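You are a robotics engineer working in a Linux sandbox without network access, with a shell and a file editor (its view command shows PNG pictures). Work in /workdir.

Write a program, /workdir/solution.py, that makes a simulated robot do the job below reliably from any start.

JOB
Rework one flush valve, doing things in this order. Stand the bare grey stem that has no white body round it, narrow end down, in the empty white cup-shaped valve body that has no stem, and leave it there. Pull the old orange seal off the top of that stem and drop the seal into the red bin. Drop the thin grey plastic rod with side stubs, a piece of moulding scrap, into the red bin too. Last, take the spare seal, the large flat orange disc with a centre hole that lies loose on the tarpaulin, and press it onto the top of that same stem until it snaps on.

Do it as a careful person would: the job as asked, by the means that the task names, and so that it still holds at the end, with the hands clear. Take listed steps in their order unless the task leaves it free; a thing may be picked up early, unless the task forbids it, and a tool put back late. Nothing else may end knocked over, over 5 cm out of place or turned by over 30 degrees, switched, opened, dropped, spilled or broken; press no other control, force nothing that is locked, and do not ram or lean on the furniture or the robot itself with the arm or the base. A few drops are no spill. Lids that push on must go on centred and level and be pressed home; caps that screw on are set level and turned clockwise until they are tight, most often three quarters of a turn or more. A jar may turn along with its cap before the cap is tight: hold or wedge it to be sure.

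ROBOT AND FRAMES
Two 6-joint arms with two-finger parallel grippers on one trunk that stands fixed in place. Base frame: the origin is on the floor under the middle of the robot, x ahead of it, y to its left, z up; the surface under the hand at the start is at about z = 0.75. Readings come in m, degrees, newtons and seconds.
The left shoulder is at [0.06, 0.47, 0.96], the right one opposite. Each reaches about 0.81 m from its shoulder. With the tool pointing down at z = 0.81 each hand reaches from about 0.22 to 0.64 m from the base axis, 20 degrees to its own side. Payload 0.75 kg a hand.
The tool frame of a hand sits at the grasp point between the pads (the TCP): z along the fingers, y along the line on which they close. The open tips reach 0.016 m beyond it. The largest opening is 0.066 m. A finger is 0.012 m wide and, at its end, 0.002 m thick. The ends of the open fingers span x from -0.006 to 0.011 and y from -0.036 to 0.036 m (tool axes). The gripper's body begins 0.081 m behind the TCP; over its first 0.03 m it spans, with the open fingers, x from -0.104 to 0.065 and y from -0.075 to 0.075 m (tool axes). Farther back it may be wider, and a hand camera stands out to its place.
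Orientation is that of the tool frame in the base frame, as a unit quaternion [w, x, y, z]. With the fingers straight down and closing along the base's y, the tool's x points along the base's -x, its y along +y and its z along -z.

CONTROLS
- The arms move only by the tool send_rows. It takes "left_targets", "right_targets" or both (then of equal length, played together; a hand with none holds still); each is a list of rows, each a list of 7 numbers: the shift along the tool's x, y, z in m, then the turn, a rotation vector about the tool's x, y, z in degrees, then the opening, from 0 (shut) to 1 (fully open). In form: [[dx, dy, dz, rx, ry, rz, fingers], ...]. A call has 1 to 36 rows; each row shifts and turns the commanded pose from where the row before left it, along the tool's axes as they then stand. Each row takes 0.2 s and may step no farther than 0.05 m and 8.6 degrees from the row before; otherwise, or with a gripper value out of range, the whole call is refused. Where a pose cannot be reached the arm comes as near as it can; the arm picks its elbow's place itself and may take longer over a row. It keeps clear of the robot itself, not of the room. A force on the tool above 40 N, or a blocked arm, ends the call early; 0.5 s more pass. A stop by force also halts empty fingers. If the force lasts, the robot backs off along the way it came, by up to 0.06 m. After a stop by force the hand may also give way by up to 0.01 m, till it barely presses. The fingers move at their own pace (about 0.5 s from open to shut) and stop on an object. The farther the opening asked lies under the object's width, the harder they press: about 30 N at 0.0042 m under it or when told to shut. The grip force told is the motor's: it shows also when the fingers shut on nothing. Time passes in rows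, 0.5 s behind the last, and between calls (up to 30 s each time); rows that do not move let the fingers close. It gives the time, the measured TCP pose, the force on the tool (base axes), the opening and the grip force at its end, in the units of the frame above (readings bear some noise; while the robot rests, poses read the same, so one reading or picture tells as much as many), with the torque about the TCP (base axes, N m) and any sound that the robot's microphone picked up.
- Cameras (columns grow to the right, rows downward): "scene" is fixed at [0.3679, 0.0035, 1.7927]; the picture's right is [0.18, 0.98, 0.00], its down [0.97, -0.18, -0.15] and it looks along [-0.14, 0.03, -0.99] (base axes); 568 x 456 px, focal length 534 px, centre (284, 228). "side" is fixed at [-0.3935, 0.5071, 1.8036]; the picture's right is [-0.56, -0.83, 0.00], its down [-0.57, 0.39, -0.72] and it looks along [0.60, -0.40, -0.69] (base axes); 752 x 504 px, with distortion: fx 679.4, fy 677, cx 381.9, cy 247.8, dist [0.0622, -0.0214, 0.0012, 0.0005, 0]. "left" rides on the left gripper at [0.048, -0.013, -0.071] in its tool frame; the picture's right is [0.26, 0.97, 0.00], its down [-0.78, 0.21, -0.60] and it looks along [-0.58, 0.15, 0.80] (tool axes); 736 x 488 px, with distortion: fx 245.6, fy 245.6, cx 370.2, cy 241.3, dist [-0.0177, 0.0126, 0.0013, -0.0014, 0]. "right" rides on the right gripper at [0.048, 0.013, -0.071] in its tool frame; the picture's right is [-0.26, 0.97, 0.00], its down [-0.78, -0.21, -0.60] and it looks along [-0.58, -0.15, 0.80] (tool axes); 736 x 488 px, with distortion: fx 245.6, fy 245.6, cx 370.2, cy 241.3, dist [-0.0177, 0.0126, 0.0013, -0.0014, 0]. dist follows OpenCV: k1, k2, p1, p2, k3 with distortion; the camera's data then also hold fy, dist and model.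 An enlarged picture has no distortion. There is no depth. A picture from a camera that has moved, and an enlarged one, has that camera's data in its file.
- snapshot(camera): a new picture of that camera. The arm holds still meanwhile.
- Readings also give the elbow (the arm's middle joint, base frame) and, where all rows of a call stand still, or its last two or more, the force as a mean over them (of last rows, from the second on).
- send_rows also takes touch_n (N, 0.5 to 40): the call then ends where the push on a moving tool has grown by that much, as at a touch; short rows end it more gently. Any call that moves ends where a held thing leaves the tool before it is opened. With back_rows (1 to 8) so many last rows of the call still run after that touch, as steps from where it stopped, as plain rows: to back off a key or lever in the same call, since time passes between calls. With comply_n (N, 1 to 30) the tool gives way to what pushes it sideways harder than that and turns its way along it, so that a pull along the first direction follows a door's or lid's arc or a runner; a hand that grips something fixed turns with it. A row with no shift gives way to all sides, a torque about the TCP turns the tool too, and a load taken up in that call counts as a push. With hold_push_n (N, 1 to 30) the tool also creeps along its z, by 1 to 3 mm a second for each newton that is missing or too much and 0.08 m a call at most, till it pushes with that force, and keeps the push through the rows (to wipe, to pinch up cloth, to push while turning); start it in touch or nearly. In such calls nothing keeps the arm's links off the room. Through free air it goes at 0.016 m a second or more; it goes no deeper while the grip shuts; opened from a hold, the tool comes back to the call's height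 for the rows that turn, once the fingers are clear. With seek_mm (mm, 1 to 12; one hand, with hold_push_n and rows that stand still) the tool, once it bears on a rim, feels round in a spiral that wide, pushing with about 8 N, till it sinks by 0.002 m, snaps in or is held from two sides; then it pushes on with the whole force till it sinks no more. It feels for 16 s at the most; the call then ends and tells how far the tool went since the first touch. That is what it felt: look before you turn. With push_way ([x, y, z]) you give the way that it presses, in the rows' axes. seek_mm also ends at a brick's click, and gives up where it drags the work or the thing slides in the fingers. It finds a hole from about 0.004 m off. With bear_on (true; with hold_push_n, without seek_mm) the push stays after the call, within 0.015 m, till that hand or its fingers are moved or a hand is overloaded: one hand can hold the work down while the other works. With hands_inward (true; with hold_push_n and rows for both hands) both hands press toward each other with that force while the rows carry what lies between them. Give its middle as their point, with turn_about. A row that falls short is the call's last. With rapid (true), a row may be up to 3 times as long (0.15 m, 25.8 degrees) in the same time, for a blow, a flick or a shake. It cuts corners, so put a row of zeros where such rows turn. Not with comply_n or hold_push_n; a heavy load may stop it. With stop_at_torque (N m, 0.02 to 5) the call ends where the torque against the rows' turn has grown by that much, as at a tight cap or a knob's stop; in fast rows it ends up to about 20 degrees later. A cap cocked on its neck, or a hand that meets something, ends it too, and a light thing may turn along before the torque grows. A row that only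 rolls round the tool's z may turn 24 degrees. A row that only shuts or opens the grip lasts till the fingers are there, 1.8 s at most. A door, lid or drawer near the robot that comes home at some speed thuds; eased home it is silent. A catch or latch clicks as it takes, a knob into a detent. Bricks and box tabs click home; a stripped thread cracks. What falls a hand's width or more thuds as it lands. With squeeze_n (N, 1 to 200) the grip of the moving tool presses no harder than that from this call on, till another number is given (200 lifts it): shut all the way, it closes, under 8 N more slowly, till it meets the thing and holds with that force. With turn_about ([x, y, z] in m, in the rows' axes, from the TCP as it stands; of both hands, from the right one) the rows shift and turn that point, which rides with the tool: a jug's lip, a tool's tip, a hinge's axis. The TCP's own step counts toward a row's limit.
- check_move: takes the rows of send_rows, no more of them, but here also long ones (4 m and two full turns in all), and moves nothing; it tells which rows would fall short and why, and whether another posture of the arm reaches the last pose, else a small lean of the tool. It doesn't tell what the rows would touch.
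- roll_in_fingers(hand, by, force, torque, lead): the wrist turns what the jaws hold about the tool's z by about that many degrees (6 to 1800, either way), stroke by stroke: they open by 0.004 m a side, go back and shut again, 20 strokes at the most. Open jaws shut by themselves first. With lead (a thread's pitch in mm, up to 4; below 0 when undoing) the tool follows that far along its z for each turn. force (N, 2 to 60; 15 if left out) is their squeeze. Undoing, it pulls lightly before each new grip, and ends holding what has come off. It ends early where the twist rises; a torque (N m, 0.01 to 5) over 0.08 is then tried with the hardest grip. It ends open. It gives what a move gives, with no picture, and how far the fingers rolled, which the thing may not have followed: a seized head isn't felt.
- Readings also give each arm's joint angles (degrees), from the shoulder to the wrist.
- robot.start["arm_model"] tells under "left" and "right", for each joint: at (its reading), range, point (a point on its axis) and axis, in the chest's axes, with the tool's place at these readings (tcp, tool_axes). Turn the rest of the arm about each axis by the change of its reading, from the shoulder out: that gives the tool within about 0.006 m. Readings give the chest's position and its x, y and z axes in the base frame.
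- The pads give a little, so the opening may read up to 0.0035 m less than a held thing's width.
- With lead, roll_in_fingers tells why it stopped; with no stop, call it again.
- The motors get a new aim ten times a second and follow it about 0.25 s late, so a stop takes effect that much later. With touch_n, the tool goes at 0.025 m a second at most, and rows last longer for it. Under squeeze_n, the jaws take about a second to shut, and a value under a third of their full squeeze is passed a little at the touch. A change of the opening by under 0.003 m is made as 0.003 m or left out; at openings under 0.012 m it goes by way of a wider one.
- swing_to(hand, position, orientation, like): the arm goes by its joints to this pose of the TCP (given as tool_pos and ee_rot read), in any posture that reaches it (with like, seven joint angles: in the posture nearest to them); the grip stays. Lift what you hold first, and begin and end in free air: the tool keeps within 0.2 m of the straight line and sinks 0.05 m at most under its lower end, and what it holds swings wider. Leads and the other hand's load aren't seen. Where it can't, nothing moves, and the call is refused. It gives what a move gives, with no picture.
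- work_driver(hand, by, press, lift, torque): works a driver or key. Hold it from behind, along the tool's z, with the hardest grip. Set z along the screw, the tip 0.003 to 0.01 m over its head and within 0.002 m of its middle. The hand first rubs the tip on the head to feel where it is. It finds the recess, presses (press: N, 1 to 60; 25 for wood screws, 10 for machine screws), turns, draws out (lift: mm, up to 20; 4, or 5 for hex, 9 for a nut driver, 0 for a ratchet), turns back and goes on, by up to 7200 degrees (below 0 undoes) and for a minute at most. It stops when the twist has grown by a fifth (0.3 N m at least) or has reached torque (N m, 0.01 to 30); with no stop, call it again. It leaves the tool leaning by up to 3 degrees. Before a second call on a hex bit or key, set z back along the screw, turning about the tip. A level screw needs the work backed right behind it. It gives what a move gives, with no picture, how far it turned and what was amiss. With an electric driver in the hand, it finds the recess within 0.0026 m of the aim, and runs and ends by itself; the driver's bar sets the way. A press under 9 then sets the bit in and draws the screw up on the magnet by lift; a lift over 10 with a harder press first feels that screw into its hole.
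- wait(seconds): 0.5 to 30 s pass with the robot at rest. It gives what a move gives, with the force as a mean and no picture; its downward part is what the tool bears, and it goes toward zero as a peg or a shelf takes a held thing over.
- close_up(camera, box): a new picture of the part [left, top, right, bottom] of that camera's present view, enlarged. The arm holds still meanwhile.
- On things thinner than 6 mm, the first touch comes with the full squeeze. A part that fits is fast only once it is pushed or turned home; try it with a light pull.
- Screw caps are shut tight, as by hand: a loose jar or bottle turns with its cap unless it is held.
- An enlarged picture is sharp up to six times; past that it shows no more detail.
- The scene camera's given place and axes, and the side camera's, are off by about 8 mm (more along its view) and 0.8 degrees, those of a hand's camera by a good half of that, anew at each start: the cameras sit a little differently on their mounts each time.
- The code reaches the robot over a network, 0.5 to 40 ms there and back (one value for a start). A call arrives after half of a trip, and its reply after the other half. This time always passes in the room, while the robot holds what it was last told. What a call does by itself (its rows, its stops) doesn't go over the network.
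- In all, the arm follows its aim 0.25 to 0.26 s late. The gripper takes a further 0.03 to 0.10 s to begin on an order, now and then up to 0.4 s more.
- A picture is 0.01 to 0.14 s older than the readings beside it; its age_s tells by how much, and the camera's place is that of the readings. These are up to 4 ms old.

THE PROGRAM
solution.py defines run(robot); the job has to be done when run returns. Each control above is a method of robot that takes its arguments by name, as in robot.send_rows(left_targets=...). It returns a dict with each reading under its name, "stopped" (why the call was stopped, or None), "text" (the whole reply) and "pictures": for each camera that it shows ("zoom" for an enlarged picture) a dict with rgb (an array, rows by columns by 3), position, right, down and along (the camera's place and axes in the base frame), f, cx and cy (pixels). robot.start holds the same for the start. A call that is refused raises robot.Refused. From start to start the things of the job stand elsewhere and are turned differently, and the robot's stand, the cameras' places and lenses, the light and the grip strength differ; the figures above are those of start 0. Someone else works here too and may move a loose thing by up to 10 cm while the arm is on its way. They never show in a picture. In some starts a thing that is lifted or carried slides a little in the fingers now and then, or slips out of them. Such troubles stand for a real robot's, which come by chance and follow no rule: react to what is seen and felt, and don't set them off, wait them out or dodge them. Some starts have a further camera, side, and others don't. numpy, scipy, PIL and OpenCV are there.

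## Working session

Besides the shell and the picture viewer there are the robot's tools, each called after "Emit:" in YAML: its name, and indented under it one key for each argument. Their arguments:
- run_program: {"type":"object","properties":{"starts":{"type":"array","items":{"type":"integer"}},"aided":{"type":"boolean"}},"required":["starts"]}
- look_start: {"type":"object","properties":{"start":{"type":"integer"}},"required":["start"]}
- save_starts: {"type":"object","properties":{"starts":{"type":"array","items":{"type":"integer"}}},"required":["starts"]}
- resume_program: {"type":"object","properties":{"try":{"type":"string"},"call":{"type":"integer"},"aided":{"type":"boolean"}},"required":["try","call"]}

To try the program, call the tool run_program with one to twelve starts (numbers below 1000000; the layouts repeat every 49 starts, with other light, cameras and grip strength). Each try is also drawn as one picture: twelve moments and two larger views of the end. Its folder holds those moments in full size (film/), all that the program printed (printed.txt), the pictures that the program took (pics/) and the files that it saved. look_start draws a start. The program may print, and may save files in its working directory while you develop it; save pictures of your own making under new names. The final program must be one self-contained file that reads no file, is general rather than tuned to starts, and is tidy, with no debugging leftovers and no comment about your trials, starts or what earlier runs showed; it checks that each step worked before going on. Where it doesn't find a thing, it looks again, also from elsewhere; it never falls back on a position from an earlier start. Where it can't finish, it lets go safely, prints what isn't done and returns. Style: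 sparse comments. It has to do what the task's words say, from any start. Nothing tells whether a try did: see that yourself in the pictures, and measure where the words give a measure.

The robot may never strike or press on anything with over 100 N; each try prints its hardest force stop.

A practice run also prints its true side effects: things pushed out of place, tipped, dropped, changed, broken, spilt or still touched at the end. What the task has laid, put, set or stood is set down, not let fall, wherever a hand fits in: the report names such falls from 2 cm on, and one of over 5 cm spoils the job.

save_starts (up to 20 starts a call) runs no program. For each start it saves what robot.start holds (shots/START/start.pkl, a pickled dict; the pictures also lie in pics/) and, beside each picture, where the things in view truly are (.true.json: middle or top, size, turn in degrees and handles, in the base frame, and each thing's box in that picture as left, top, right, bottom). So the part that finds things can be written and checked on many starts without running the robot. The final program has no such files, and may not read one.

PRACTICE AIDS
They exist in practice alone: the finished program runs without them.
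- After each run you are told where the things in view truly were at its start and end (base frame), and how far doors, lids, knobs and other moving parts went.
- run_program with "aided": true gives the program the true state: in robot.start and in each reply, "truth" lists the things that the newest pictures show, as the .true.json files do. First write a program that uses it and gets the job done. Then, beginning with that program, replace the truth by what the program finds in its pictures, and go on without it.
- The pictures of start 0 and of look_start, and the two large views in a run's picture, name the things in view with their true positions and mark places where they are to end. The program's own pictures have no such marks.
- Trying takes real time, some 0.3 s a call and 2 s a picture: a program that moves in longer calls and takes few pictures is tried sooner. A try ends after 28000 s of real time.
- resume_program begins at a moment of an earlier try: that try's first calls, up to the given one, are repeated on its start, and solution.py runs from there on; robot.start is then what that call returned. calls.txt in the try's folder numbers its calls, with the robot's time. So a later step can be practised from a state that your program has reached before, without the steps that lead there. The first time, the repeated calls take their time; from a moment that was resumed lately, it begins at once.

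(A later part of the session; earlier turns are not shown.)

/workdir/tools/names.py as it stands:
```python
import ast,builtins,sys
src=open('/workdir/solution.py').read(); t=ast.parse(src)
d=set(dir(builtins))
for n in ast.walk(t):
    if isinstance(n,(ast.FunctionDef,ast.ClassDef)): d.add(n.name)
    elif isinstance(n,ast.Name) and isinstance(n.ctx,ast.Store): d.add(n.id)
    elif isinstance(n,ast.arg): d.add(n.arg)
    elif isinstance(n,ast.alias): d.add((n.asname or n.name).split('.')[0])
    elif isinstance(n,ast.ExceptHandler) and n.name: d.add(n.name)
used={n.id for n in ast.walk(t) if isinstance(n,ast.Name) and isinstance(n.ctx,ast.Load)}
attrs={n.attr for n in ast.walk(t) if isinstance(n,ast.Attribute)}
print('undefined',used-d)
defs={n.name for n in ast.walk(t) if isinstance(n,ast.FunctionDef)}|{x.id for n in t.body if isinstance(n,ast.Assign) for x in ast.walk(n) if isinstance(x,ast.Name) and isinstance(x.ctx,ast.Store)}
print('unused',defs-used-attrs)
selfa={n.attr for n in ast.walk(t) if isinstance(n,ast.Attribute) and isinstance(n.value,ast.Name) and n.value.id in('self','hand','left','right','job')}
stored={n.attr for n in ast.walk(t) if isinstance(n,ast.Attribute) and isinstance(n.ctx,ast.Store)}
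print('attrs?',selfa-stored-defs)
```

```bash
cd /workdir && ls && wc -l src/*.py solution.py && cat mk.sh
```

```text
__pycache__
exp
mk.sh
old
pics
runs
shots
sl.sh
solution.py
src
start0
tests
tools
tr.sh
tv.sh
v
    76 src/a_head.py
   386 src/b_vision.py
   254 src/c_hand.py
   176 src/d_plan.py
   750 src/e_job.py
   123 src/z_debug.py
  1766 solution.py
  3531 total
#!/bin/bash
# ./mk.sh [final|truth|trace] [extra.py]
cd /workdir
cat src/[a-y]_*.py > solution.py
if [ "$1" != final ]; then
  [ "$1" = truth ] && echo "DEBUG_TRUTH = True" >> solution.py || echo "DEBUG_TRUTH = False" >> solution.py
  [ -n "$2" ] && cat $2 >> solution.py
  cat src/z_debug.py >> solution.py
fi
python3 -m py_compile solution.py
```

```bash
cd /workdir && cat src/e_job.py
```

```text
# ---------------------------------------------------------------- the job

CARRY_HEIGHT = TABLE + 0.385
SEAL_OVER_RIM = SEAL.height - CUP.height
FLOAT_UNDER_SEAL = 0.056
PEG_OVER_FLANGE = SEAL.height - FLANGE.height + SEAL_THICKNESS / 2
RESTING_OVER_PEG = 0.0005 + SEAL_THICKNESS / 2
SHALLOW = 0.008
LOOKOUTS = ((0.36, 0.22), (0.28, 0.1), (0.46, 0.36), (0.22, 0.36), (0.3, 0.55))
TRIES = 12


class Job:
    """The steps. Each can be begun again from wherever a trouble has left things."""

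    def __init__(self, robot):
        self.link = Link(robot)
        self.left, self.right = Hand(self.link, "left"), Hand(self.link, "right")
        self.cameras = [name for name in ("scene", "side") if name in robot.start["pictures"]]
        self.seen, self.taken, self.pickups, self.troubles = {}, set(), {}, 0
        self.valve = self.home = self.sighting = None
        self.load = self.held = self.grasp = None
        self.fell = self.snapped = False

    @property
    def crown(self):
        """The round part that the stem has on top."""
        return FLANGE if "old seal" in self.taken and not self.snapped else SEAL

    @property
    def over_rim(self):
        return (self.crown.height - CUP.height) * UP

    # -- getting about

    def rise(self, hand, height=CLEAR_HEIGHT):
        """Go up to a clear height, drawing the arm in where it is too stretched for that."""
        if hand.place[2] < height - 0.02:
            place = hand.place * FLAT + height * UP
            while hand.stretch(place, hand.axes) > STRETCH:
                place = place - 0.01 * bearing(hand.heading(place))
            hand.move(place + 0.01 * UP)

    def point_down(self, hand):
        """Bring a wrist that is bent past straight back to its usual posture."""
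        if hand.past_straight:
            heading = hand.heading(hand.place)
            hand.move(hand.aim + max(0, 1.0 - hand.place[2]) * UP)
            hand.swing(hand.shoulder * FLAT + 0.42 * bearing(heading) + 1.1 * UP, tool(heading, 30))

    def park(self, hand):
        heading = -0.15 * np.sign(hand.shoulder[1])
        place = hand.shoulder * FLAT + 0.25 * bearing(heading) + (CARRY_HEIGHT + 0.01) * UP
        if norm(hand.aim - place) > 0.001:
            self.rise(hand)
            axes = self.carrying_axes(heading) if hand is self.left and self.load == "stem" else tool(heading, 5)
            hand.move(place, axes, step=0.04)

    def pitch_for(self, point, least=10, axis=UP):
        hand = self.left
        for pitch in range(least, 55, 5):
            axes = tilt_to(axis) @ tool(hand.heading(point), pitch)
            if max(hand.stretch(point + 0.02 * UP - back * axes[:, 2], axes) for back in (0, 0.07)) < STRETCH:
                break
        return pitch

    def enter(self, height):
        hand, grasp = self.left, self.grasp
        self.rise(hand)
        hand.move(grasp.entry + 0.01 * UP, grasp.axes)
        low = grasp.place + 0.03 * UP
        share = np.clip((height - 0.03) / (grasp.entry[2] - low[2]), 0, 1)
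        hand.track(low + share * (grasp.entry - low), grasp.axes, np.clip(1.5 * grasp.clearance, 0.02, 0.04), 0.005)

    def leave(self):
        hand, grasp = self.left, self.grasp
        hand.ease()
        hand.track(hand.place + 0.03 * UP, grasp.axes, 0.008, 0.01)
        hand.track(grasp.entry, grasp.axes, np.clip(1.5 * grasp.clearance, 0.02, 0.04), 0.015)

    # -- finding things

    def find(self, name, view):
        if name == "bin":
            return find_bin(view)
        if name in ("stem", "bare stem", "cup"):
            area = BENCH if self.valve is None else around(self.valve, 0.17)
            return first(find_round(view, {"stem": SEAL, "bare stem": FLANGE, "cup": CUP}[name], area))
        fallen = name in self.taken
        area = WIDE_BENCH if fallen else BENCH
        if name == "sprue":
            things, radius = [rod for rod in find_rods(view, area) if rod.rank > 0.4], 0.012
        else:
            things, radius = find_round(view, SPARE, area), 0.035
            if fallen and painted_share(view, "orange", self.valve + SEAL_OVER_RIM * UP, 0.012) > 0.4:
                return SimpleNamespace(centre=self.valve + SEAL_OVER_RIM * UP, binned=False, clutter=())
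        stem, room = self.find("bare stem", view), Room(self.seen["bin"], self.valve)
        for thing in things:
            thing.stem, thing.red = stem, painted_share(view, "red", thing.centre, radius)
            thing.binned = thing.red > 0.7 or room.off_bin(thing.centre) < -0.02
            thing.clutter = clutter_round(view, thing.centre) if fallen or name == "spare" else ()
        binned = [thing for thing in things if thing.binned and fallen and name != "spare"]
        loose = [thing for thing in things if not thing.binned and (name != "sprue" or thing.red < 0.25)]
        if name != "sprue" and "spare" in self.seen:
            loose.sort(key=lambda disc: norm(disc.centre - self.seen["spare"].centre))
        return first(binned + (loose[1:] if name == "old seal" else loose))

    def views(self, roam):
        """Views of the bench; after repeated troubles the later viewpoints come first."""
        hand, points = self.left, list(self.cameras)
        if roam and not self.load:
            points += [np.array([x, y, 1.17]) for x, y in LOOKOUTS]
        skip = max(0, self.troubles - 1) % len(points) if roam else 0
        for point in points[skip:] + points[:skip]:
            if isinstance(point, str):
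                self.park(hand)
                yield View(self.link.snapshot(point))
            else:
                self.rise(hand)
                hand.move(point, tool(hand.heading(point), 12), step=0.04)
                yield hand.look()

    def glance(self, *names, roam=False):
        """The named things as the fixed cameras show them (None if not); roaming adds the hand's."""
        things = dict.fromkeys(names)
        for view in self.views(roam):
            for name in names:
                things[name] = things[name] or self.find(name, view)
                if things[name]:
                    self.seen[name] = things[name]
            if all(things.values()):
                break
        return list(things.values())

    def survey(self, *names):
        return [need(thing, f"the {name} can't be found")
                for name, thing in zip(names, self.glance(*names, roam=True))]

    def hover(self, part, guess, axes=None, **how):
        """Look for the stem's top from just above it."""
        hand = self.left
        axes = tool(hand.heading(guess), self.pitch_for(guess, 5)) if axes is None else axes
        self.rise(hand)
        hand.move(guess - 0.07 * axes[:, 2] + (0.02 + SEAL.height - part.height) * UP, axes)
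        return hand.locate(part, guess, 0.045, **how)

    def seated(self):
        """The stem's top, if the stem is seen to stand at full depth in the cup."""
        top = self.hover(self.crown, self.valve + self.over_rim)
        if not top:
            top = self.hover(self.crown, self.survey("stem" if self.crown is SEAL else "bare stem")[0].centre)
        rim = top and self.left.locate(CUP, top.centre - self.over_rim, 0.012, 0.3, tilt="known")
        if rim and norm(top.centre - self.over_rim - rim.centre) < 0.02:
            self.valve = top.centre - self.over_rim
            return top
        return None

    def valve_top(self):
        return need(self.seated(), "the stem does not stand in the cup").centre

    # -- holding by a rim

    def note_held(self, part, centre, axis=UP):
        hand = self.left
        self.held = SimpleNamespace(part=part, offset=hand.axes.T @ (centre - hand.place), axis=hand.axes.T @ axis)

    def look_at_held(self, span=0.012):
        """Look at the rim in the left hand and note how it lies in the fingers."""
        hand, held = self.left, self.held
        found = hand.locate(held.part, hand.place + hand.axes @ held.offset, span, 0.45, hand.axes @ held.axis, "free")
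        if found:
            self.note_held(held.part, found.centre, found.axis)
        return found

    def held_seal(self, span=0.012):
        need(self.left.holding and self.left.gap > 0.045, "the seal has left the fingers")
        return need(self.look_at_held(span), "the seal does not lie right in the fingers")

    def level_pose(self, centre, axes):
        """The tool pose, nearest to these axes, that holds the seal level at this centre."""
        axes = tilt_to(axes @ self.held.axis).T @ axes
        return centre - axes @ self.held.offset, axes

    def carrying_axes(self, heading):
        return self.level_pose(UP, tool(heading, degrees_between(self.held.axis, -UP)))[1]

    def grip_top(self, part, guess, axes, shallow=0.0, **how):
        """Take the standing stem by the rim of its seal or flange, that much nearer to the fingertips."""
        hand = self.left
        hand.opening = 1
        found = need(self.hover(part, guess, axes, **how), "the stem is not where it was")
        for back, slack in ((0.05, 0.002), (0.027, 0.0012)):
            hand.track(found.centre - axes @ (PAD + [0, 0, back]), axes, 0.015, slack)
            found = need(hand.locate(part, found.centre, 0.012, **how), "the stem has moved")
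        hand.track(found.centre - axes @ (PAD + [0, 0, shallow]), axes, 0.006, 0.001 + 0.001 * UP)
        hand.fingers(0)
        self.note_held(part, found.centre, how.get("axis", UP))
        self.grasp = SimpleNamespace(place=hand.place, axes=axes, entry=hand.place + 0.05 * UP, clearance=0)
        need(0.05 < hand.gap < 0.061, "the stem is not in the fingers")
        return found.centre

    def let_go_top(self):
        """Open and draw back with the rim kept midway between the fingers, as a pad could catch and lift it."""
        hand = self.left
        hand.ease()
        self.load = None
        hand.fingers(1)
        axes, floor = hand.axes, np.inf
        rim = hand.place + axes @ self.held.offset
        for _ in range(12):
            found = hand.locate(self.held.part, rim, 0.012, 0.35, tilt="known")
            if not found:
                break
            rim, floor = found.centre, min(floor, found.centre[2])
            _, aside, depth = axes.T @ (rim - hand.place)
            lifted = rim[2] - floor
            if depth > 0.012 and lifted < 0.002:
                break
            advance = lifted + 0.002 if lifted > 0.002 else -0.008 * (abs(aside) < 0.0012)
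            hand.track(hand.place + axes @ [0, aside, advance], axes, 0.005, 0.0008 + 0.001 * UP)
        hand.track(hand.place - 0.025 * axes[:, 2] + 0.01 * UP, axes, 0.008, 0.006)

    # -- the stem

    def stand_stem(self):
        if not self.load:
            if self.valve is not None and self.seated():
                return
            self.lift_stem()
        self.left.lean = self.sighting.lean
        self.insert(self.sighting.rim + self.cup_shift())
        self.valve_top()

    def lift_stem(self):
        hand = self.left
        stem, cup = (thing.centre for thing in self.survey("stem", "cup"))
        heading = hand.heading(stem)
        for pitch in range(self.pitch_for(stem + 0.015 * bearing(heading)), 60, 5):
            lifted = stem * FLAT + CARRY_HEIGHT * UP
            while hand.stretch(lifted, tool(heading, pitch)) > STRETCH:
                lifted = lifted - 0.01 * bearing(heading)
            passes = off_segment(cup, stem, lifted) > min(0.085, norm((cup - stem) * FLAT) - 0.005)
            if passes and hand.stretch(cup * FLAT + CARRY_HEIGHT * UP, tool(hand.heading(cup), pitch)) < STRETCH:
                break
        self.sight_cup(cup, pitch)
        self.grip_top(SEAL, stem, tool(heading, pitch))
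        self.load = "stem"
        self.grasp.entry = lifted
        hand.move(hand.place + 0.035 * UP, step=0.01)
        hand.move(lifted)

    def sight_cup(self, guess, pitch):
        """Find the cup's rim with the empty hand, since the stem will hide it from that camera."""
        hand, cup = self.left, first(self.glance("cup"))
        axes = tool(hand.heading(guess), pitch)
        corners = guess + box_points((-0.045, 0.045), (-0.045, 0.045), (-0.11, 0))
        for back in np.arange(0, 0.25, 0.02):
            place = guess * FLAT + CLEAR_HEIGHT * UP - back * bearing(hand.heading(guess))
            view = hand.view(hand.picture, place, axes)
            if view.inside(view.project(corners)).all():
                break
        hand.move(place, axes)
        rim = need(hand.locate(CUP, guess, 0.05), "the cup is not where it was").centre
        hand.track(place + (rim - guess) * FLAT, axes, 0.03, 0.006)
        rim = need(hand.locate(CUP, rim, 0.012), "the cup has moved").centre
        self.sighting = SimpleNamespace(cup=cup, rim=rim, lean=hand.lean)
        need(norm(self.cup_shift()) < 0.005, "the cup has moved")

    def cup_shift(self):
        """How far the fixed cameras show the cup to have moved since the hand looked at it."""
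        if not self.sighting.cup:
            return np.zeros(3)
        return need(first(self.glance("cup")), "the cup can't be found").centre - self.sighting.cup.centre

    def insert(self, rim):
        hand = self.left
        axes, seat = self.carrying_axes(hand.heading(rim)), rim + self.over_rim
        hand.move(seat * FLAT + CARRY_HEIGHT * UP, axes)
        gripped = self.held.axis
        self.held_seal()
        if degrees_between(gripped, self.held.axis) < 3:
            self.held.axis = gripped
        place, axes = self.level_pose(seat, axes)
        hand.track(place + 0.14 * UP, axes, 0.015, 0.0015 + 0.005 * UP)
        hand.track(place + 0.04 * UP, axes, 0.015, 0.0015 + 0.005 * UP)
        self.settle(seat, axes)

    def settle(self, top, axes, came=np.zeros(3)):
        """Let the held stem down into the hole in the cup's floor; where it misses, lift it and aim anew.

        A cup that has tipped against the stem is righted by going back the way that it came."""
        hand, aside = self.left, np.zeros(3)
        for k in range(10):
            hand.bear_down(top + aside - axes @ self.held.offset, axes, 6)
            held = self.look_at_held()
            proud = (hand.place + hand.axes @ self.held.offset - top)[2]
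            if proud < (0.006 if held else 0.002) and not (held and degrees_between(held.axis, UP) > 5):
                self.valve = top - self.over_rim
                return self.let_go_top()
            hand.ease()
            hand.track(hand.place + 0.012 * UP, axes, 0.006, 0.003)
            self.look_at_held()
            rim = hand.locate(CUP, top - self.over_rim, 0.02, 0.25, tilt="known")
            if rim and abs(rim.centre + self.over_rim - top)[2] < 0.006:
                top = rim.centre * FLAT + top[2] * UP
            else:
                top = top - 0.02 * came
            aside = 0.003 * np.sqrt(k) * bearing(2.4 * k)
            place, axes = self.level_pose(top + aside + 0.022 * UP, axes)
            hand.track(place, axes, 0.005, 0.001 + 0.002 * UP)
        raise Trouble("the stem does not go home in the cup")
< truncated lines 314-437 >
...scrap(self, name, take):
        if self.troubles or not self.load:
            self.survey("bin")
        if not self.load:
            piece, = self.survey(name)
            if piece.binned:
                return
            take(name, piece)
        self.drop_in_bin()
        piece = self.find(name, first(self.views(roam=False)))
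        need(not piece or piece.binned, f"the {name} has missed the bin")

    def bin_seal(self):
        self.scrap("old seal", self.take_seal)

    def bin_sprue(self):
        self.scrap("sprue", self.take_sprue)

    # -- flat things

    def pinch(self, name, centre):
        hand = self.left
        hand.fingers(0)
        self.grasp.place = hand.place
        self.note_held(SEAL, centre)
        need(hand.holding, f"the {name} is not in the fingers")
        self.load, self.pickups[name] = name, self.grasp
        self.taken.add(name)

    def let_go_flat(self):
        self.left.ease(0)
        self.load = None
        self.left.fingers(self.grasp.gap / FULL_GAP)
        self.leave()

    def locate_sprue(self, rod, span):
        for found in find_rods(self.left.zoom(rod.centre, 0.06 + span), around(rod.centre, 0.06 + span), 0.04):
            found.axis = found.axis * np.sign(found.axis @ rod.axis)
            unseen = max(0, SPRUE_LENGTH - found.length) / 2
            found.centre += found.axis * np.clip((rod.centre - found.centre) @ found.axis, -unseen, unseen)
            if norm(found.centre - rod.centre) < span and degrees_between(found.axis, rod.axis) < 10:
                return found
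        raise Trouble("the sprue is not where it was")

    def take_sprue(self, name, guess):
        hand = self.left
        place = guess.centre * FLAT + CLEAR_HEIGHT * UP
        while hand.stretch(place, tool(hand.heading(place), 0)) > STRETCH:
            place = place - 0.01 * bearing(hand.heading(place))
        hand.move(place, tool(hand.heading(place), 0))
        rod = self.locate_sprue(guess, 0.06)
        shift = rod.centre - guess.centre
        room = Room(self.seen["bin"], guess.stem.centre if guess.stem else self.valve - shift, guess.clutter, shift)
        self.grasp = grasp = room.choose(hand, rod_grasps(hand, rod, room))
        need(grasp.clearance > 0, "there is no room to take the sprue")
        hand.opening = grasp.gap / FULL_GAP
        self.enter(0.08)
        for height, span in ((0.035, 0.025), (0.018, 0.012)):
            rod = self.locate_sprue(rod, span)
            place = rod.centre + grasp.from_rod
            hand.track(place + height * UP, grasp.axes, 0.012, 0.0015 + 0.003 * UP)
        hand.touch_down(place, grasp.axes)
        if grasp.rake is not None:
            hand.track(hand.place + grasp.rake, grasp.axes, 0.005, 0.005)
            self.leave()
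            raise Trouble("the sprue had to be raked into the open first")
        self.pinch(name, rod.centre)
        self.leave()

    def take_seal(self, name, disc):
        """Take a loose seal from the table, or from the stem's top if it has fallen there."""
        hand, centre = self.left, disc.centre
        if centre[2] > TABLE + CUP.height:
            disc = need(self.hover(SEAL, centre, tilt="free"), f"the {name} is not where it was")
            axes = tilt_to(disc.axis) @ tool(hand.heading(centre), self.pitch_for(centre, axis=disc.axis))
            self.grip_top(SEAL, disc.centre, axes, SHALLOW, axis=disc.axis, tilt="free")
            self.load = name
            self.taken.add(name)
            self.leave()
            return
        shift = (self.valve - disc.stem.centre) * FLAT if disc.stem else np.zeros(3)
        if norm(shift) > 0.035:
            self.valve, shift = self.valve - shift, np.zeros(3)
        room, centre = Room(self.seen["bin"], self.valve - shift, disc.clutter, shift), centre + shift
        above = self.valve + (SEAL_OVER_RIM + 0.1) * UP
        least = next((pitch for pitch in range(-5, 25, 5) if hand.reaches(above, tool(hand.heading(above), pitch))), 25)
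        upright = range(least, max(least, 10) + 1, 5)
        self.grasp = room.choose(hand, disc_grasps(hand, centre, upright))
        if self.grasp.clearance < 0.012:
            centre = self.draw_out(name, centre, room, max(least, 0))
            self.grasp = room.choose(hand, disc_grasps(hand, centre, upright))
        self.pinch_seal(name, centre)
        self.leave()

    def pinch_seal(self, name, centre):
        hand, grasp = self.left, self.grasp
        need(grasp.clearance > 0, f"there is no room to take the {name}")
        hand.opening = 1
        self.enter(0.12)
        for height, span, slack in ((0.06, 0.045, 0.003), (0.03, 0.015, 0.002), (0.016, 0.01, 0.001)):
            centre = need(hand.locate(SPARE, centre, span), f"the {name} is not where it was").centre
            place = centre - SPARE.height * UP + grasp.offset
            hand.track(place + height * UP, grasp.axes, 0.012, slack + 0.003 * UP)
        hand.touch_down(place, grasp.axes)
        self.pinch(name, centre)

    def draw_out(self, name, centre, room, pitch):
        """A leaning hand holds a seal by the fingers' corners only, so it just brings it low into the open."""
        hand = self.left
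        self.grasp = grasp = room.choose(hand, disc_grasps(hand, centre, range(-45, 51, 5)))
        if grasp.clearance < 0.012 and norm((centre - self.valve) * FLAT) < 0.13:
            top = self.valve_top()
            self.slide_valve(top, top + out_of_the_way(room, hand, centre))
            raise Trouble(f"the valve had to be slid away from the {name} first")
        shift = into_the_open(room, hand, grasp, centre, pitch)
        self.pinch_seal(name, centre)
        hand.track(grasp.place + 0.008 * UP, grasp.axes, slack=0.003)
        hand.track(grasp.place + 0.008 * UP + shift, grasp.axes, 0.008, 0.004)
        grasp.entry = room.way_in(hand, grasp.place + shift + 0.03 * UP, grasp.axes, grasp.gap)[1]
        grasp.place = grasp.place + shift
        hand.bear_down(grasp.place, grasp.axes, 4)
        need(hand.holding, f"the {name} has left the fingers")
        self.let_go_flat()
        return centre + shift

    # -- the spare seal

    def vantage(self, flange):
        """A pose from which the flange shows past seal and fingers, with the seal clear of the cup."""
        hand, over = self.left, flange + 0.08 * UP
        place, axes = self.level_pose(over, tool(hand.heading(flange), 0))
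        view, fingers = hand.view(hand.picture, place, axes), finger_points(hand.gap)
        clear = np.pad(np.ones(view.size[::-1] - 12, "f4"), 6)
        shapes = [fingers[side * fingers[:, 1] > 0] @ axes.T + place for side in (-1, 1)]
        for shape in (*shapes, over + circle(0.03, 24)):
            cv2.fillConvexPoly(clear, cv2.convexHull(view.project(shape).astype("i4")), 0)

        def cost(shift):
            shown = sample(clear, view.project(flange - shift + circle(0.035, 48))).mean()
            way = norm((place + shift - hand.place) * FLAT)
            return way + max(0, 0.85 - shown) + 5 * max(0, hand.stretch(place + shift, axes) - STRETCH)

        return place + min(circle(0.08, 36), key=cost), axes

    def approach_peg(self):
        """See that the bare stem still stands where it did, and bring the seal over its peg."""
        hand, flange = self.left, self.valve + self.over_rim
        self.held_seal()
        place, axes = self.vantage(flange)
        hand.move(place, axes)
        found = hand.locate(FLANGE, flange, 0.04, 0.5) or hand.locate(FLANGE, flange, 0.02, 0.4, tilt="known")
        shift = (need(found, "the stem is not where it was").centre - flange) * FLAT
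        flange = flange + shift * (0.5 if norm(shift) < 0.015 else 1)
        self.valve = flange - self.over_rim
        self.held_seal()
        hand.track(*self.level_pose(flange + 0.055 * UP, axes), 0.02, 0.004)
        return flange + PEG_OVER_FLANGE * UP

    def look_through(self, peg, shift, axes, slack):
        """The peg as seen through the hole of the seal, which is held this far from resting on it."""
        self.left.track(*self.level_pose(peg + RESTING_OVER_PEG * UP + shift, axes), 0.012, slack + 0.0006 * UP)
        return find_peg(self.held_seal(0.003), peg[2])

    def sight_peg(self, peg, axes):
        """Bring the far edge of the peg's collar into the hole, till two sightings agree."""
        ray = self.level_pose(peg, axes)[1] @ (self.held.offset - self.left.mount.place)
        past, search = max(0.001, 0.0085 + 0.012 * norm(ray * FLAT) / ray[2]), 0
        for k in range(7):
            found = self.look_through(peg, (past + search) * unit(ray * FLAT) + 0.006 * UP, axes, 0.001)
            if found and norm(found.centre - peg) < 0.002:
                return found.centre
            peg, search = (found.centre, 0) if found else (peg, 0.005 * (-1) ** k)
        raise Trouble("the peg is not seen under the seal")

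    def press_on(self, peg):
        """Land the seal till it sinks onto the peg, then press; False if it is upside down."""
        hand = self.left
        axes, drift, refusals = tool(hand.heading(peg), 0), np.zeros(3), 0
        for _ in range(20):
            peg = self.sight_peg(peg, axes)
            found = self.look_through(peg, 0.004 * UP - drift, axes, 0.0006)
            peg = found.centre if found and norm(found.centre - peg) < 0.002 else peg
            free = hand.bear_down(*self.level_pose(peg - drift + RESTING_OVER_PEG * UP, axes), 6, until="snap")
            seal = self.held_seal(0.003)
            if has_sunk(seal):
                hand.push(free + 27 + 3 * refusals, "snap")
            else:
                peg = peg * FLAT + (seal.centre[2] - RESTING_OVER_PEG) * UP
                drift = np.clip(drift + 0.4 * off_peg(seal, peg[2]), -0.0015, 0.0015)
            hand.ease()
            if "snap" in self.link.heard:
                return True
            refusals += has_sunk(seal) and has_sunk(self.held_seal(0.003))
            if refusals > (0 if self.fell else 3):
                return False
        raise Trouble("the spare seal does not snap on")

    def turn_over(self):
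        """Take the seal off the peg with the hand leaning back, stand it on edge and lay it over."""
        hand, top = self.left, self.valve + SEAL_OVER_RIM * UP
        self.let_go_top()
        for swivel in np.radians(range(0, 121, 15)):
            axes = tool(hand.heading(top) + swivel, -35)
            if hand.reaches(top + 0.025 * UP - 0.07 * axes[:, 2], axes):
                break
        self.grip_top(SEAL, top, axes, SHALLOW)
        self.load = "spare"
        self.leave()
        room = Room(self.seen["bin"], top, self.seen["spare"].clutter)
        self.grasp = grasp = room.choose(hand, disc_grasps(hand, top + 0.15 * bearing(0.5), [48]))
        need(grasp.clearance > 0, "there is no room to turn the spare seal over")
        self.enter(0.06)
        hand.bear_down(grasp.place + 0.02 * UP, grasp.axes, 5)
        arc = [SEAL_RADIUS * (np.cos(a) * bearing(grasp.heading) + np.sin(a) * UP)
               for a in np.radians(np.minimum(range(83, 171, 5), 155))]
        self.load, edge = None, hand.place - arc[0] - 0.001 * UP
        for centre in arc:
            hand.nudge((edge + centre - hand.place) * (FLAT if hand.force[2] > 18 else 1), grasp.axes)
        self.let_go_flat()

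    def fit_spare(self):
        if not self.snapped:
            if self.load:
                self.fell = self.fell or not self.look_at_held()
                self.put_back()
            self.take_seal("spare", *self.survey("spare"))
            peg = self.approach_peg()
            self.link.heard = ""
            try:
                if not self.press_on(peg):
                    self.turn_over()
                    raise Trouble("the spare seal was upside down")
            finally:
                if "snap" in self.link.heard:
                    self.snapped, self.load = True, None
            self.let_go_top()
        self.slide_home()

    # -- beginning, troubles and the end

    def prepare(self):
        for hand in (self.right, self.left):
            hand.calibrate()
            self.park(hand)
            if hand.mount.fit < 0.8:
                hand.calibrate()

    def recover(self):
        """Get both hands clear. What the left one carries stays in it, but a stem goes back into its cup."""
        hand = self.left
        if not hand.holding or (self.load != "sprue" and hand.gap < 0.045):
            self.fell, self.load = self.fell or self.load == "spare", None
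        hand.ease()
        self.point_down(hand)
        if hand.holding and not self.load and hand.place[2] > TABLE + CUP.height:
            self.let_go_top()
        if self.load == "stem":
            hand.track(hand.place * FLAT + CARRY_HEIGHT * UP, hand.axes, 0.015, 0.02)
        elif hand.place[2] < TABLE + SEAL.height:
            if not self.load and hand.holding:
                hand.fingers(1)
            if hand.place[2] < TABLE + FLANGE.height - 0.02 and norm((hand.place - self.grasp.place) * FLAT) < 0.17:
                self.leave()
            else:
                hand.track(hand.place + 0.05 * UP, hand.axes, 0.01, 0.01)
        self.rise(hand)
        if not self.load:
            hand.fingers(1)
        self.withdraw_right()
        if self.load == "stem" and self.valve is not None:
            self.stand_stem()

    def put_back(self):
        """Set the load down where it last lay on the table, or else where it was taken."""
        self.grasp = self.pickups.get(self.load, self.grasp)
        self.enter(0.03)
        self.left.bear_down(self.grasp.place, self.grasp.axes, 4)
        if self.grasp.place[2] > TABLE + CUP.height:
            self.let_go_top()
        else:
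            self.let_go_flat()

    def finish(self):
        if self.load:
            self.put_back()
        self.park(self.left)

    def attempt(self, step, troubled=False):
        for self.troubles in range(TRIES):
            try:
                if troubled or self.troubles:
                    self.recover()
                step()
                return True
            except (Trouble, ValueError, cv2.error) as trouble:
                print(f"Trouble: {trouble}.")
        return False


def run(robot):
    job = Job(robot)
    steps = [("getting ready", job.prepare),
             ("standing the stem in its body", job.stand_stem),
             ("pulling the old seal off", job.pull_seal),
             ("dropping the old seal into the bin", job.bin_seal),
             ("sliding the valve back to its place", job.slide_home),
             ("dropping the sprue into the bin", job.bin_sprue),
             ("pressing the spare seal on", job.fit_spare)]
    while steps and job.attempt(steps[0][1]):
        steps.pop(0)
    left_over = [name for name, _ in steps]
    if not job.attempt(job.finish, troubled=bool(steps)):
        left_over.append("taking the hands away")
    print("Not done: " + "; ".join(left_over) + "." if left_over else "Done.")
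```

```bash
cd /workdir && ./mk.sh trace && python3 tools/names.py && cp -r src old/src_078 && sed -n 314,437p src/e_job.py
```

```text
undefined {'RESUME'}
unused {'__getattr__'}
attrs? set()

    # -- the old seal

    def slide_valve(self, top, spot):
        """Lead the cup along the table by its stem, gripped along the way so that it can't swing."""
        hand, way = self.left, unit((spot - top) * FLAT)
        self.home = top if self.home is None else self.home

        def awkwardness(swivel, pitch):
            axes = tool(hand.heading((top + spot) / 2) + np.radians(swivel), pitch)
            stretch = max(hand.stretch(end + 0.02 * UP - back * axes[:, 2], axes)
                          for end, back in ((top, 0.07), (top, 0), (spot, 0.03), (spot, 0)))
            across = norm(np.cross(axes[:, 1], way))
            return 50 * max(0, stretch - STRETCH) + across ** 2 + abs(pitch - 10) / 100 + abs(swivel) / 500, axes

        axes = min((awkwardness(*pose) for pose in product(range(-90, 91, 10), range(0, 50, 5))),
                   key=lambda option: option[0])[1]
        top = self.grip_top(self.crown, top, axes, SHALLOW)
        self.load, shift = "stem", (spot - top) * FLAT
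        # It is eased up only while moving: an aim wound up at rest would jerk it out of the cup's hole.
        for place in np.linspace(hand.place, hand.place + shift, int(norm(shift) / 0.005) + 2)[1:]:
            hand.nudge(place + 0.0015 * UP - hand.place, axes)
        self.settle(top + shift, axes, way)
        return self.valve_top()

    def hold_float(self, top):
        hand = self.right
        heading = hand.heading(top)

        def pose(back):
            axes = tool(hand.heading(top), 82)
            return (top - FLOAT_UNDER_SEAL * UP - axes @ PAD
                    - back * (bearing(hand.heading(top)) - 0.3 * UP)), axes

        hand.move(top - 0.3 * bearing(heading) + 0.1 * UP, tool(heading, 35), step=0.04)
        hand.swing(*pose(0.15))
        hand.move(*pose(0.11))
        for back, span in ((0.1, 0.08), (0.075, 0.035), (0.05, 0.02), (0.038, 0.012)):
            found = need(hand.locate(SEAL_FROM_BELOW, top, span, 0.35), "the right hand can't see the stem")
            need(abs((found.centre - top) @ hand.axes[:, 2]) < 0.004 + span / 2, "the stem is not where it was")
            top = found.centre
            hand.track(*pose(back), 0.012, 0.0015 + 0.006 * UP)
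        hand.track(*pose(0.004), 0.007, 0.002 + 0.006 * UP)
        hand.fingers(0)
        need(0.047 < hand.gap < 0.056, "the right hand has missed the float")

    def withdraw_right(self):
        hand = self.right
        if hand.past_straight:
            back = -bearing(hand.heading(hand.place))
            hand.ease()
            hand.fingers(1)
            height = hand.place[2]
            for _ in range(6):
                hand.nudge(0.01 * back + np.clip(height + 0.004 - hand.place[2], 0, 0.012) * UP)
            hand.move(hand.aim + 0.07 * back + 0.06 * UP)
            self.point_down(hand)
        self.park(hand)

    def pull_seal(self):
        """The right hand holds the stem down while the left one pulls."""
        if "old seal" in self.taken:
            return
        left, right = self.left, self.right
        reject_bin, = self.survey("bin")
        spare, rod = self.glance("spare", "sprue")
        loose = [(spare.centre, 0.03)] if spare else []
        loose += [(rod.centre + s * rod.axis, 0.005) for s in np.linspace(-0.05, 0.05, 5)] if rod else []
        top = self.valve_top()
        spot = work_spot(Room(reject_bin, top), left, right, loose)
        if norm(spot - top) > 0.015:
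            top = self.slide_valve(top, spot)
        self.hold_float(top)
        self.grip_top(SEAL, top, tool(left.heading(top), self.pitch_for(top)))
        self.link.heard, seal_start, float_start = "", left.place[2], right.place[2]
        try:
            right.nudge(-0.03 * UP)
            for _ in range(40):
                if "pop" in self.link.heard or left.place[2] - seal_start > 0.008:
                    break
                left.nudge(0.003 * UP)
                if right.place[2] > float_start + 0.001 and norm(right.force) < 34:
                    right.nudge(-0.006 * UP)
        finally:
            if "pop" in self.link.heard:
                self.load = "old seal"
                self.taken.add(self.load)
        need(self.load, "the old seal does not come off")
        left.track(left.place + 0.03 * UP, left.axes, 0.01, 0.01)
        self.rise(left, CLEAR_HEIGHT + 0.03)
        self.withdraw_right()

    def slide_home(self):
        top = self.valve_top()
        if self.home is not None and norm((top - self.home) * FLAT) > 0.018:
            top = self.slide_valve(top, self.home * FLAT + top[2] * UP)
            need(norm((top - self.home) * FLAT) < 0.03, "the valve is not back in its place")

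    # -- the bin

    def drop_in_bin(self):
        """Let go as low as the gripper's body can stay above the rim."""
        hand, reject_bin = self.left, self.seen["bin"]
        towards = unit((hand.shoulder - reject_bin.centre) * FLAT)
        target = reject_bin.centre + 0.035 * towards + BIN_SIZE[2] * UP
        over_rim = 0.06 if self.load == "sprue" else 0.028
        for pitch in range(25, 60, 5):
            axes = tool(hand.heading(target), pitch)
            place = target - axes @ self.held.offset * FLAT + (over_rim - (HAND_BODY @ axes[2]).min()) * UP
            if hand.stretch(place, axes) < STRETCH:
                break
        entry = place * FLAT + (CLEAR_HEIGHT + 0.02) * UP
        while hand.stretch(entry, axes) > STRETCH:
            entry = entry + 0.01 * towards
        self.rise(hand, CLEAR_HEIGHT + 0.02)
        hand.move(entry, axes)
        hand.move(place + 0.008 * UP)
        need(not bin_has_moved(View(self.link.snapshot("scene")), reject_bin), "the bin has moved")
        need(hand.holding, "the fingers are empty")
        self.load = None
        hand.fingers(1)
        hand.move(entry + 0.02 * UP)

    def scrap(self, name, take):
```

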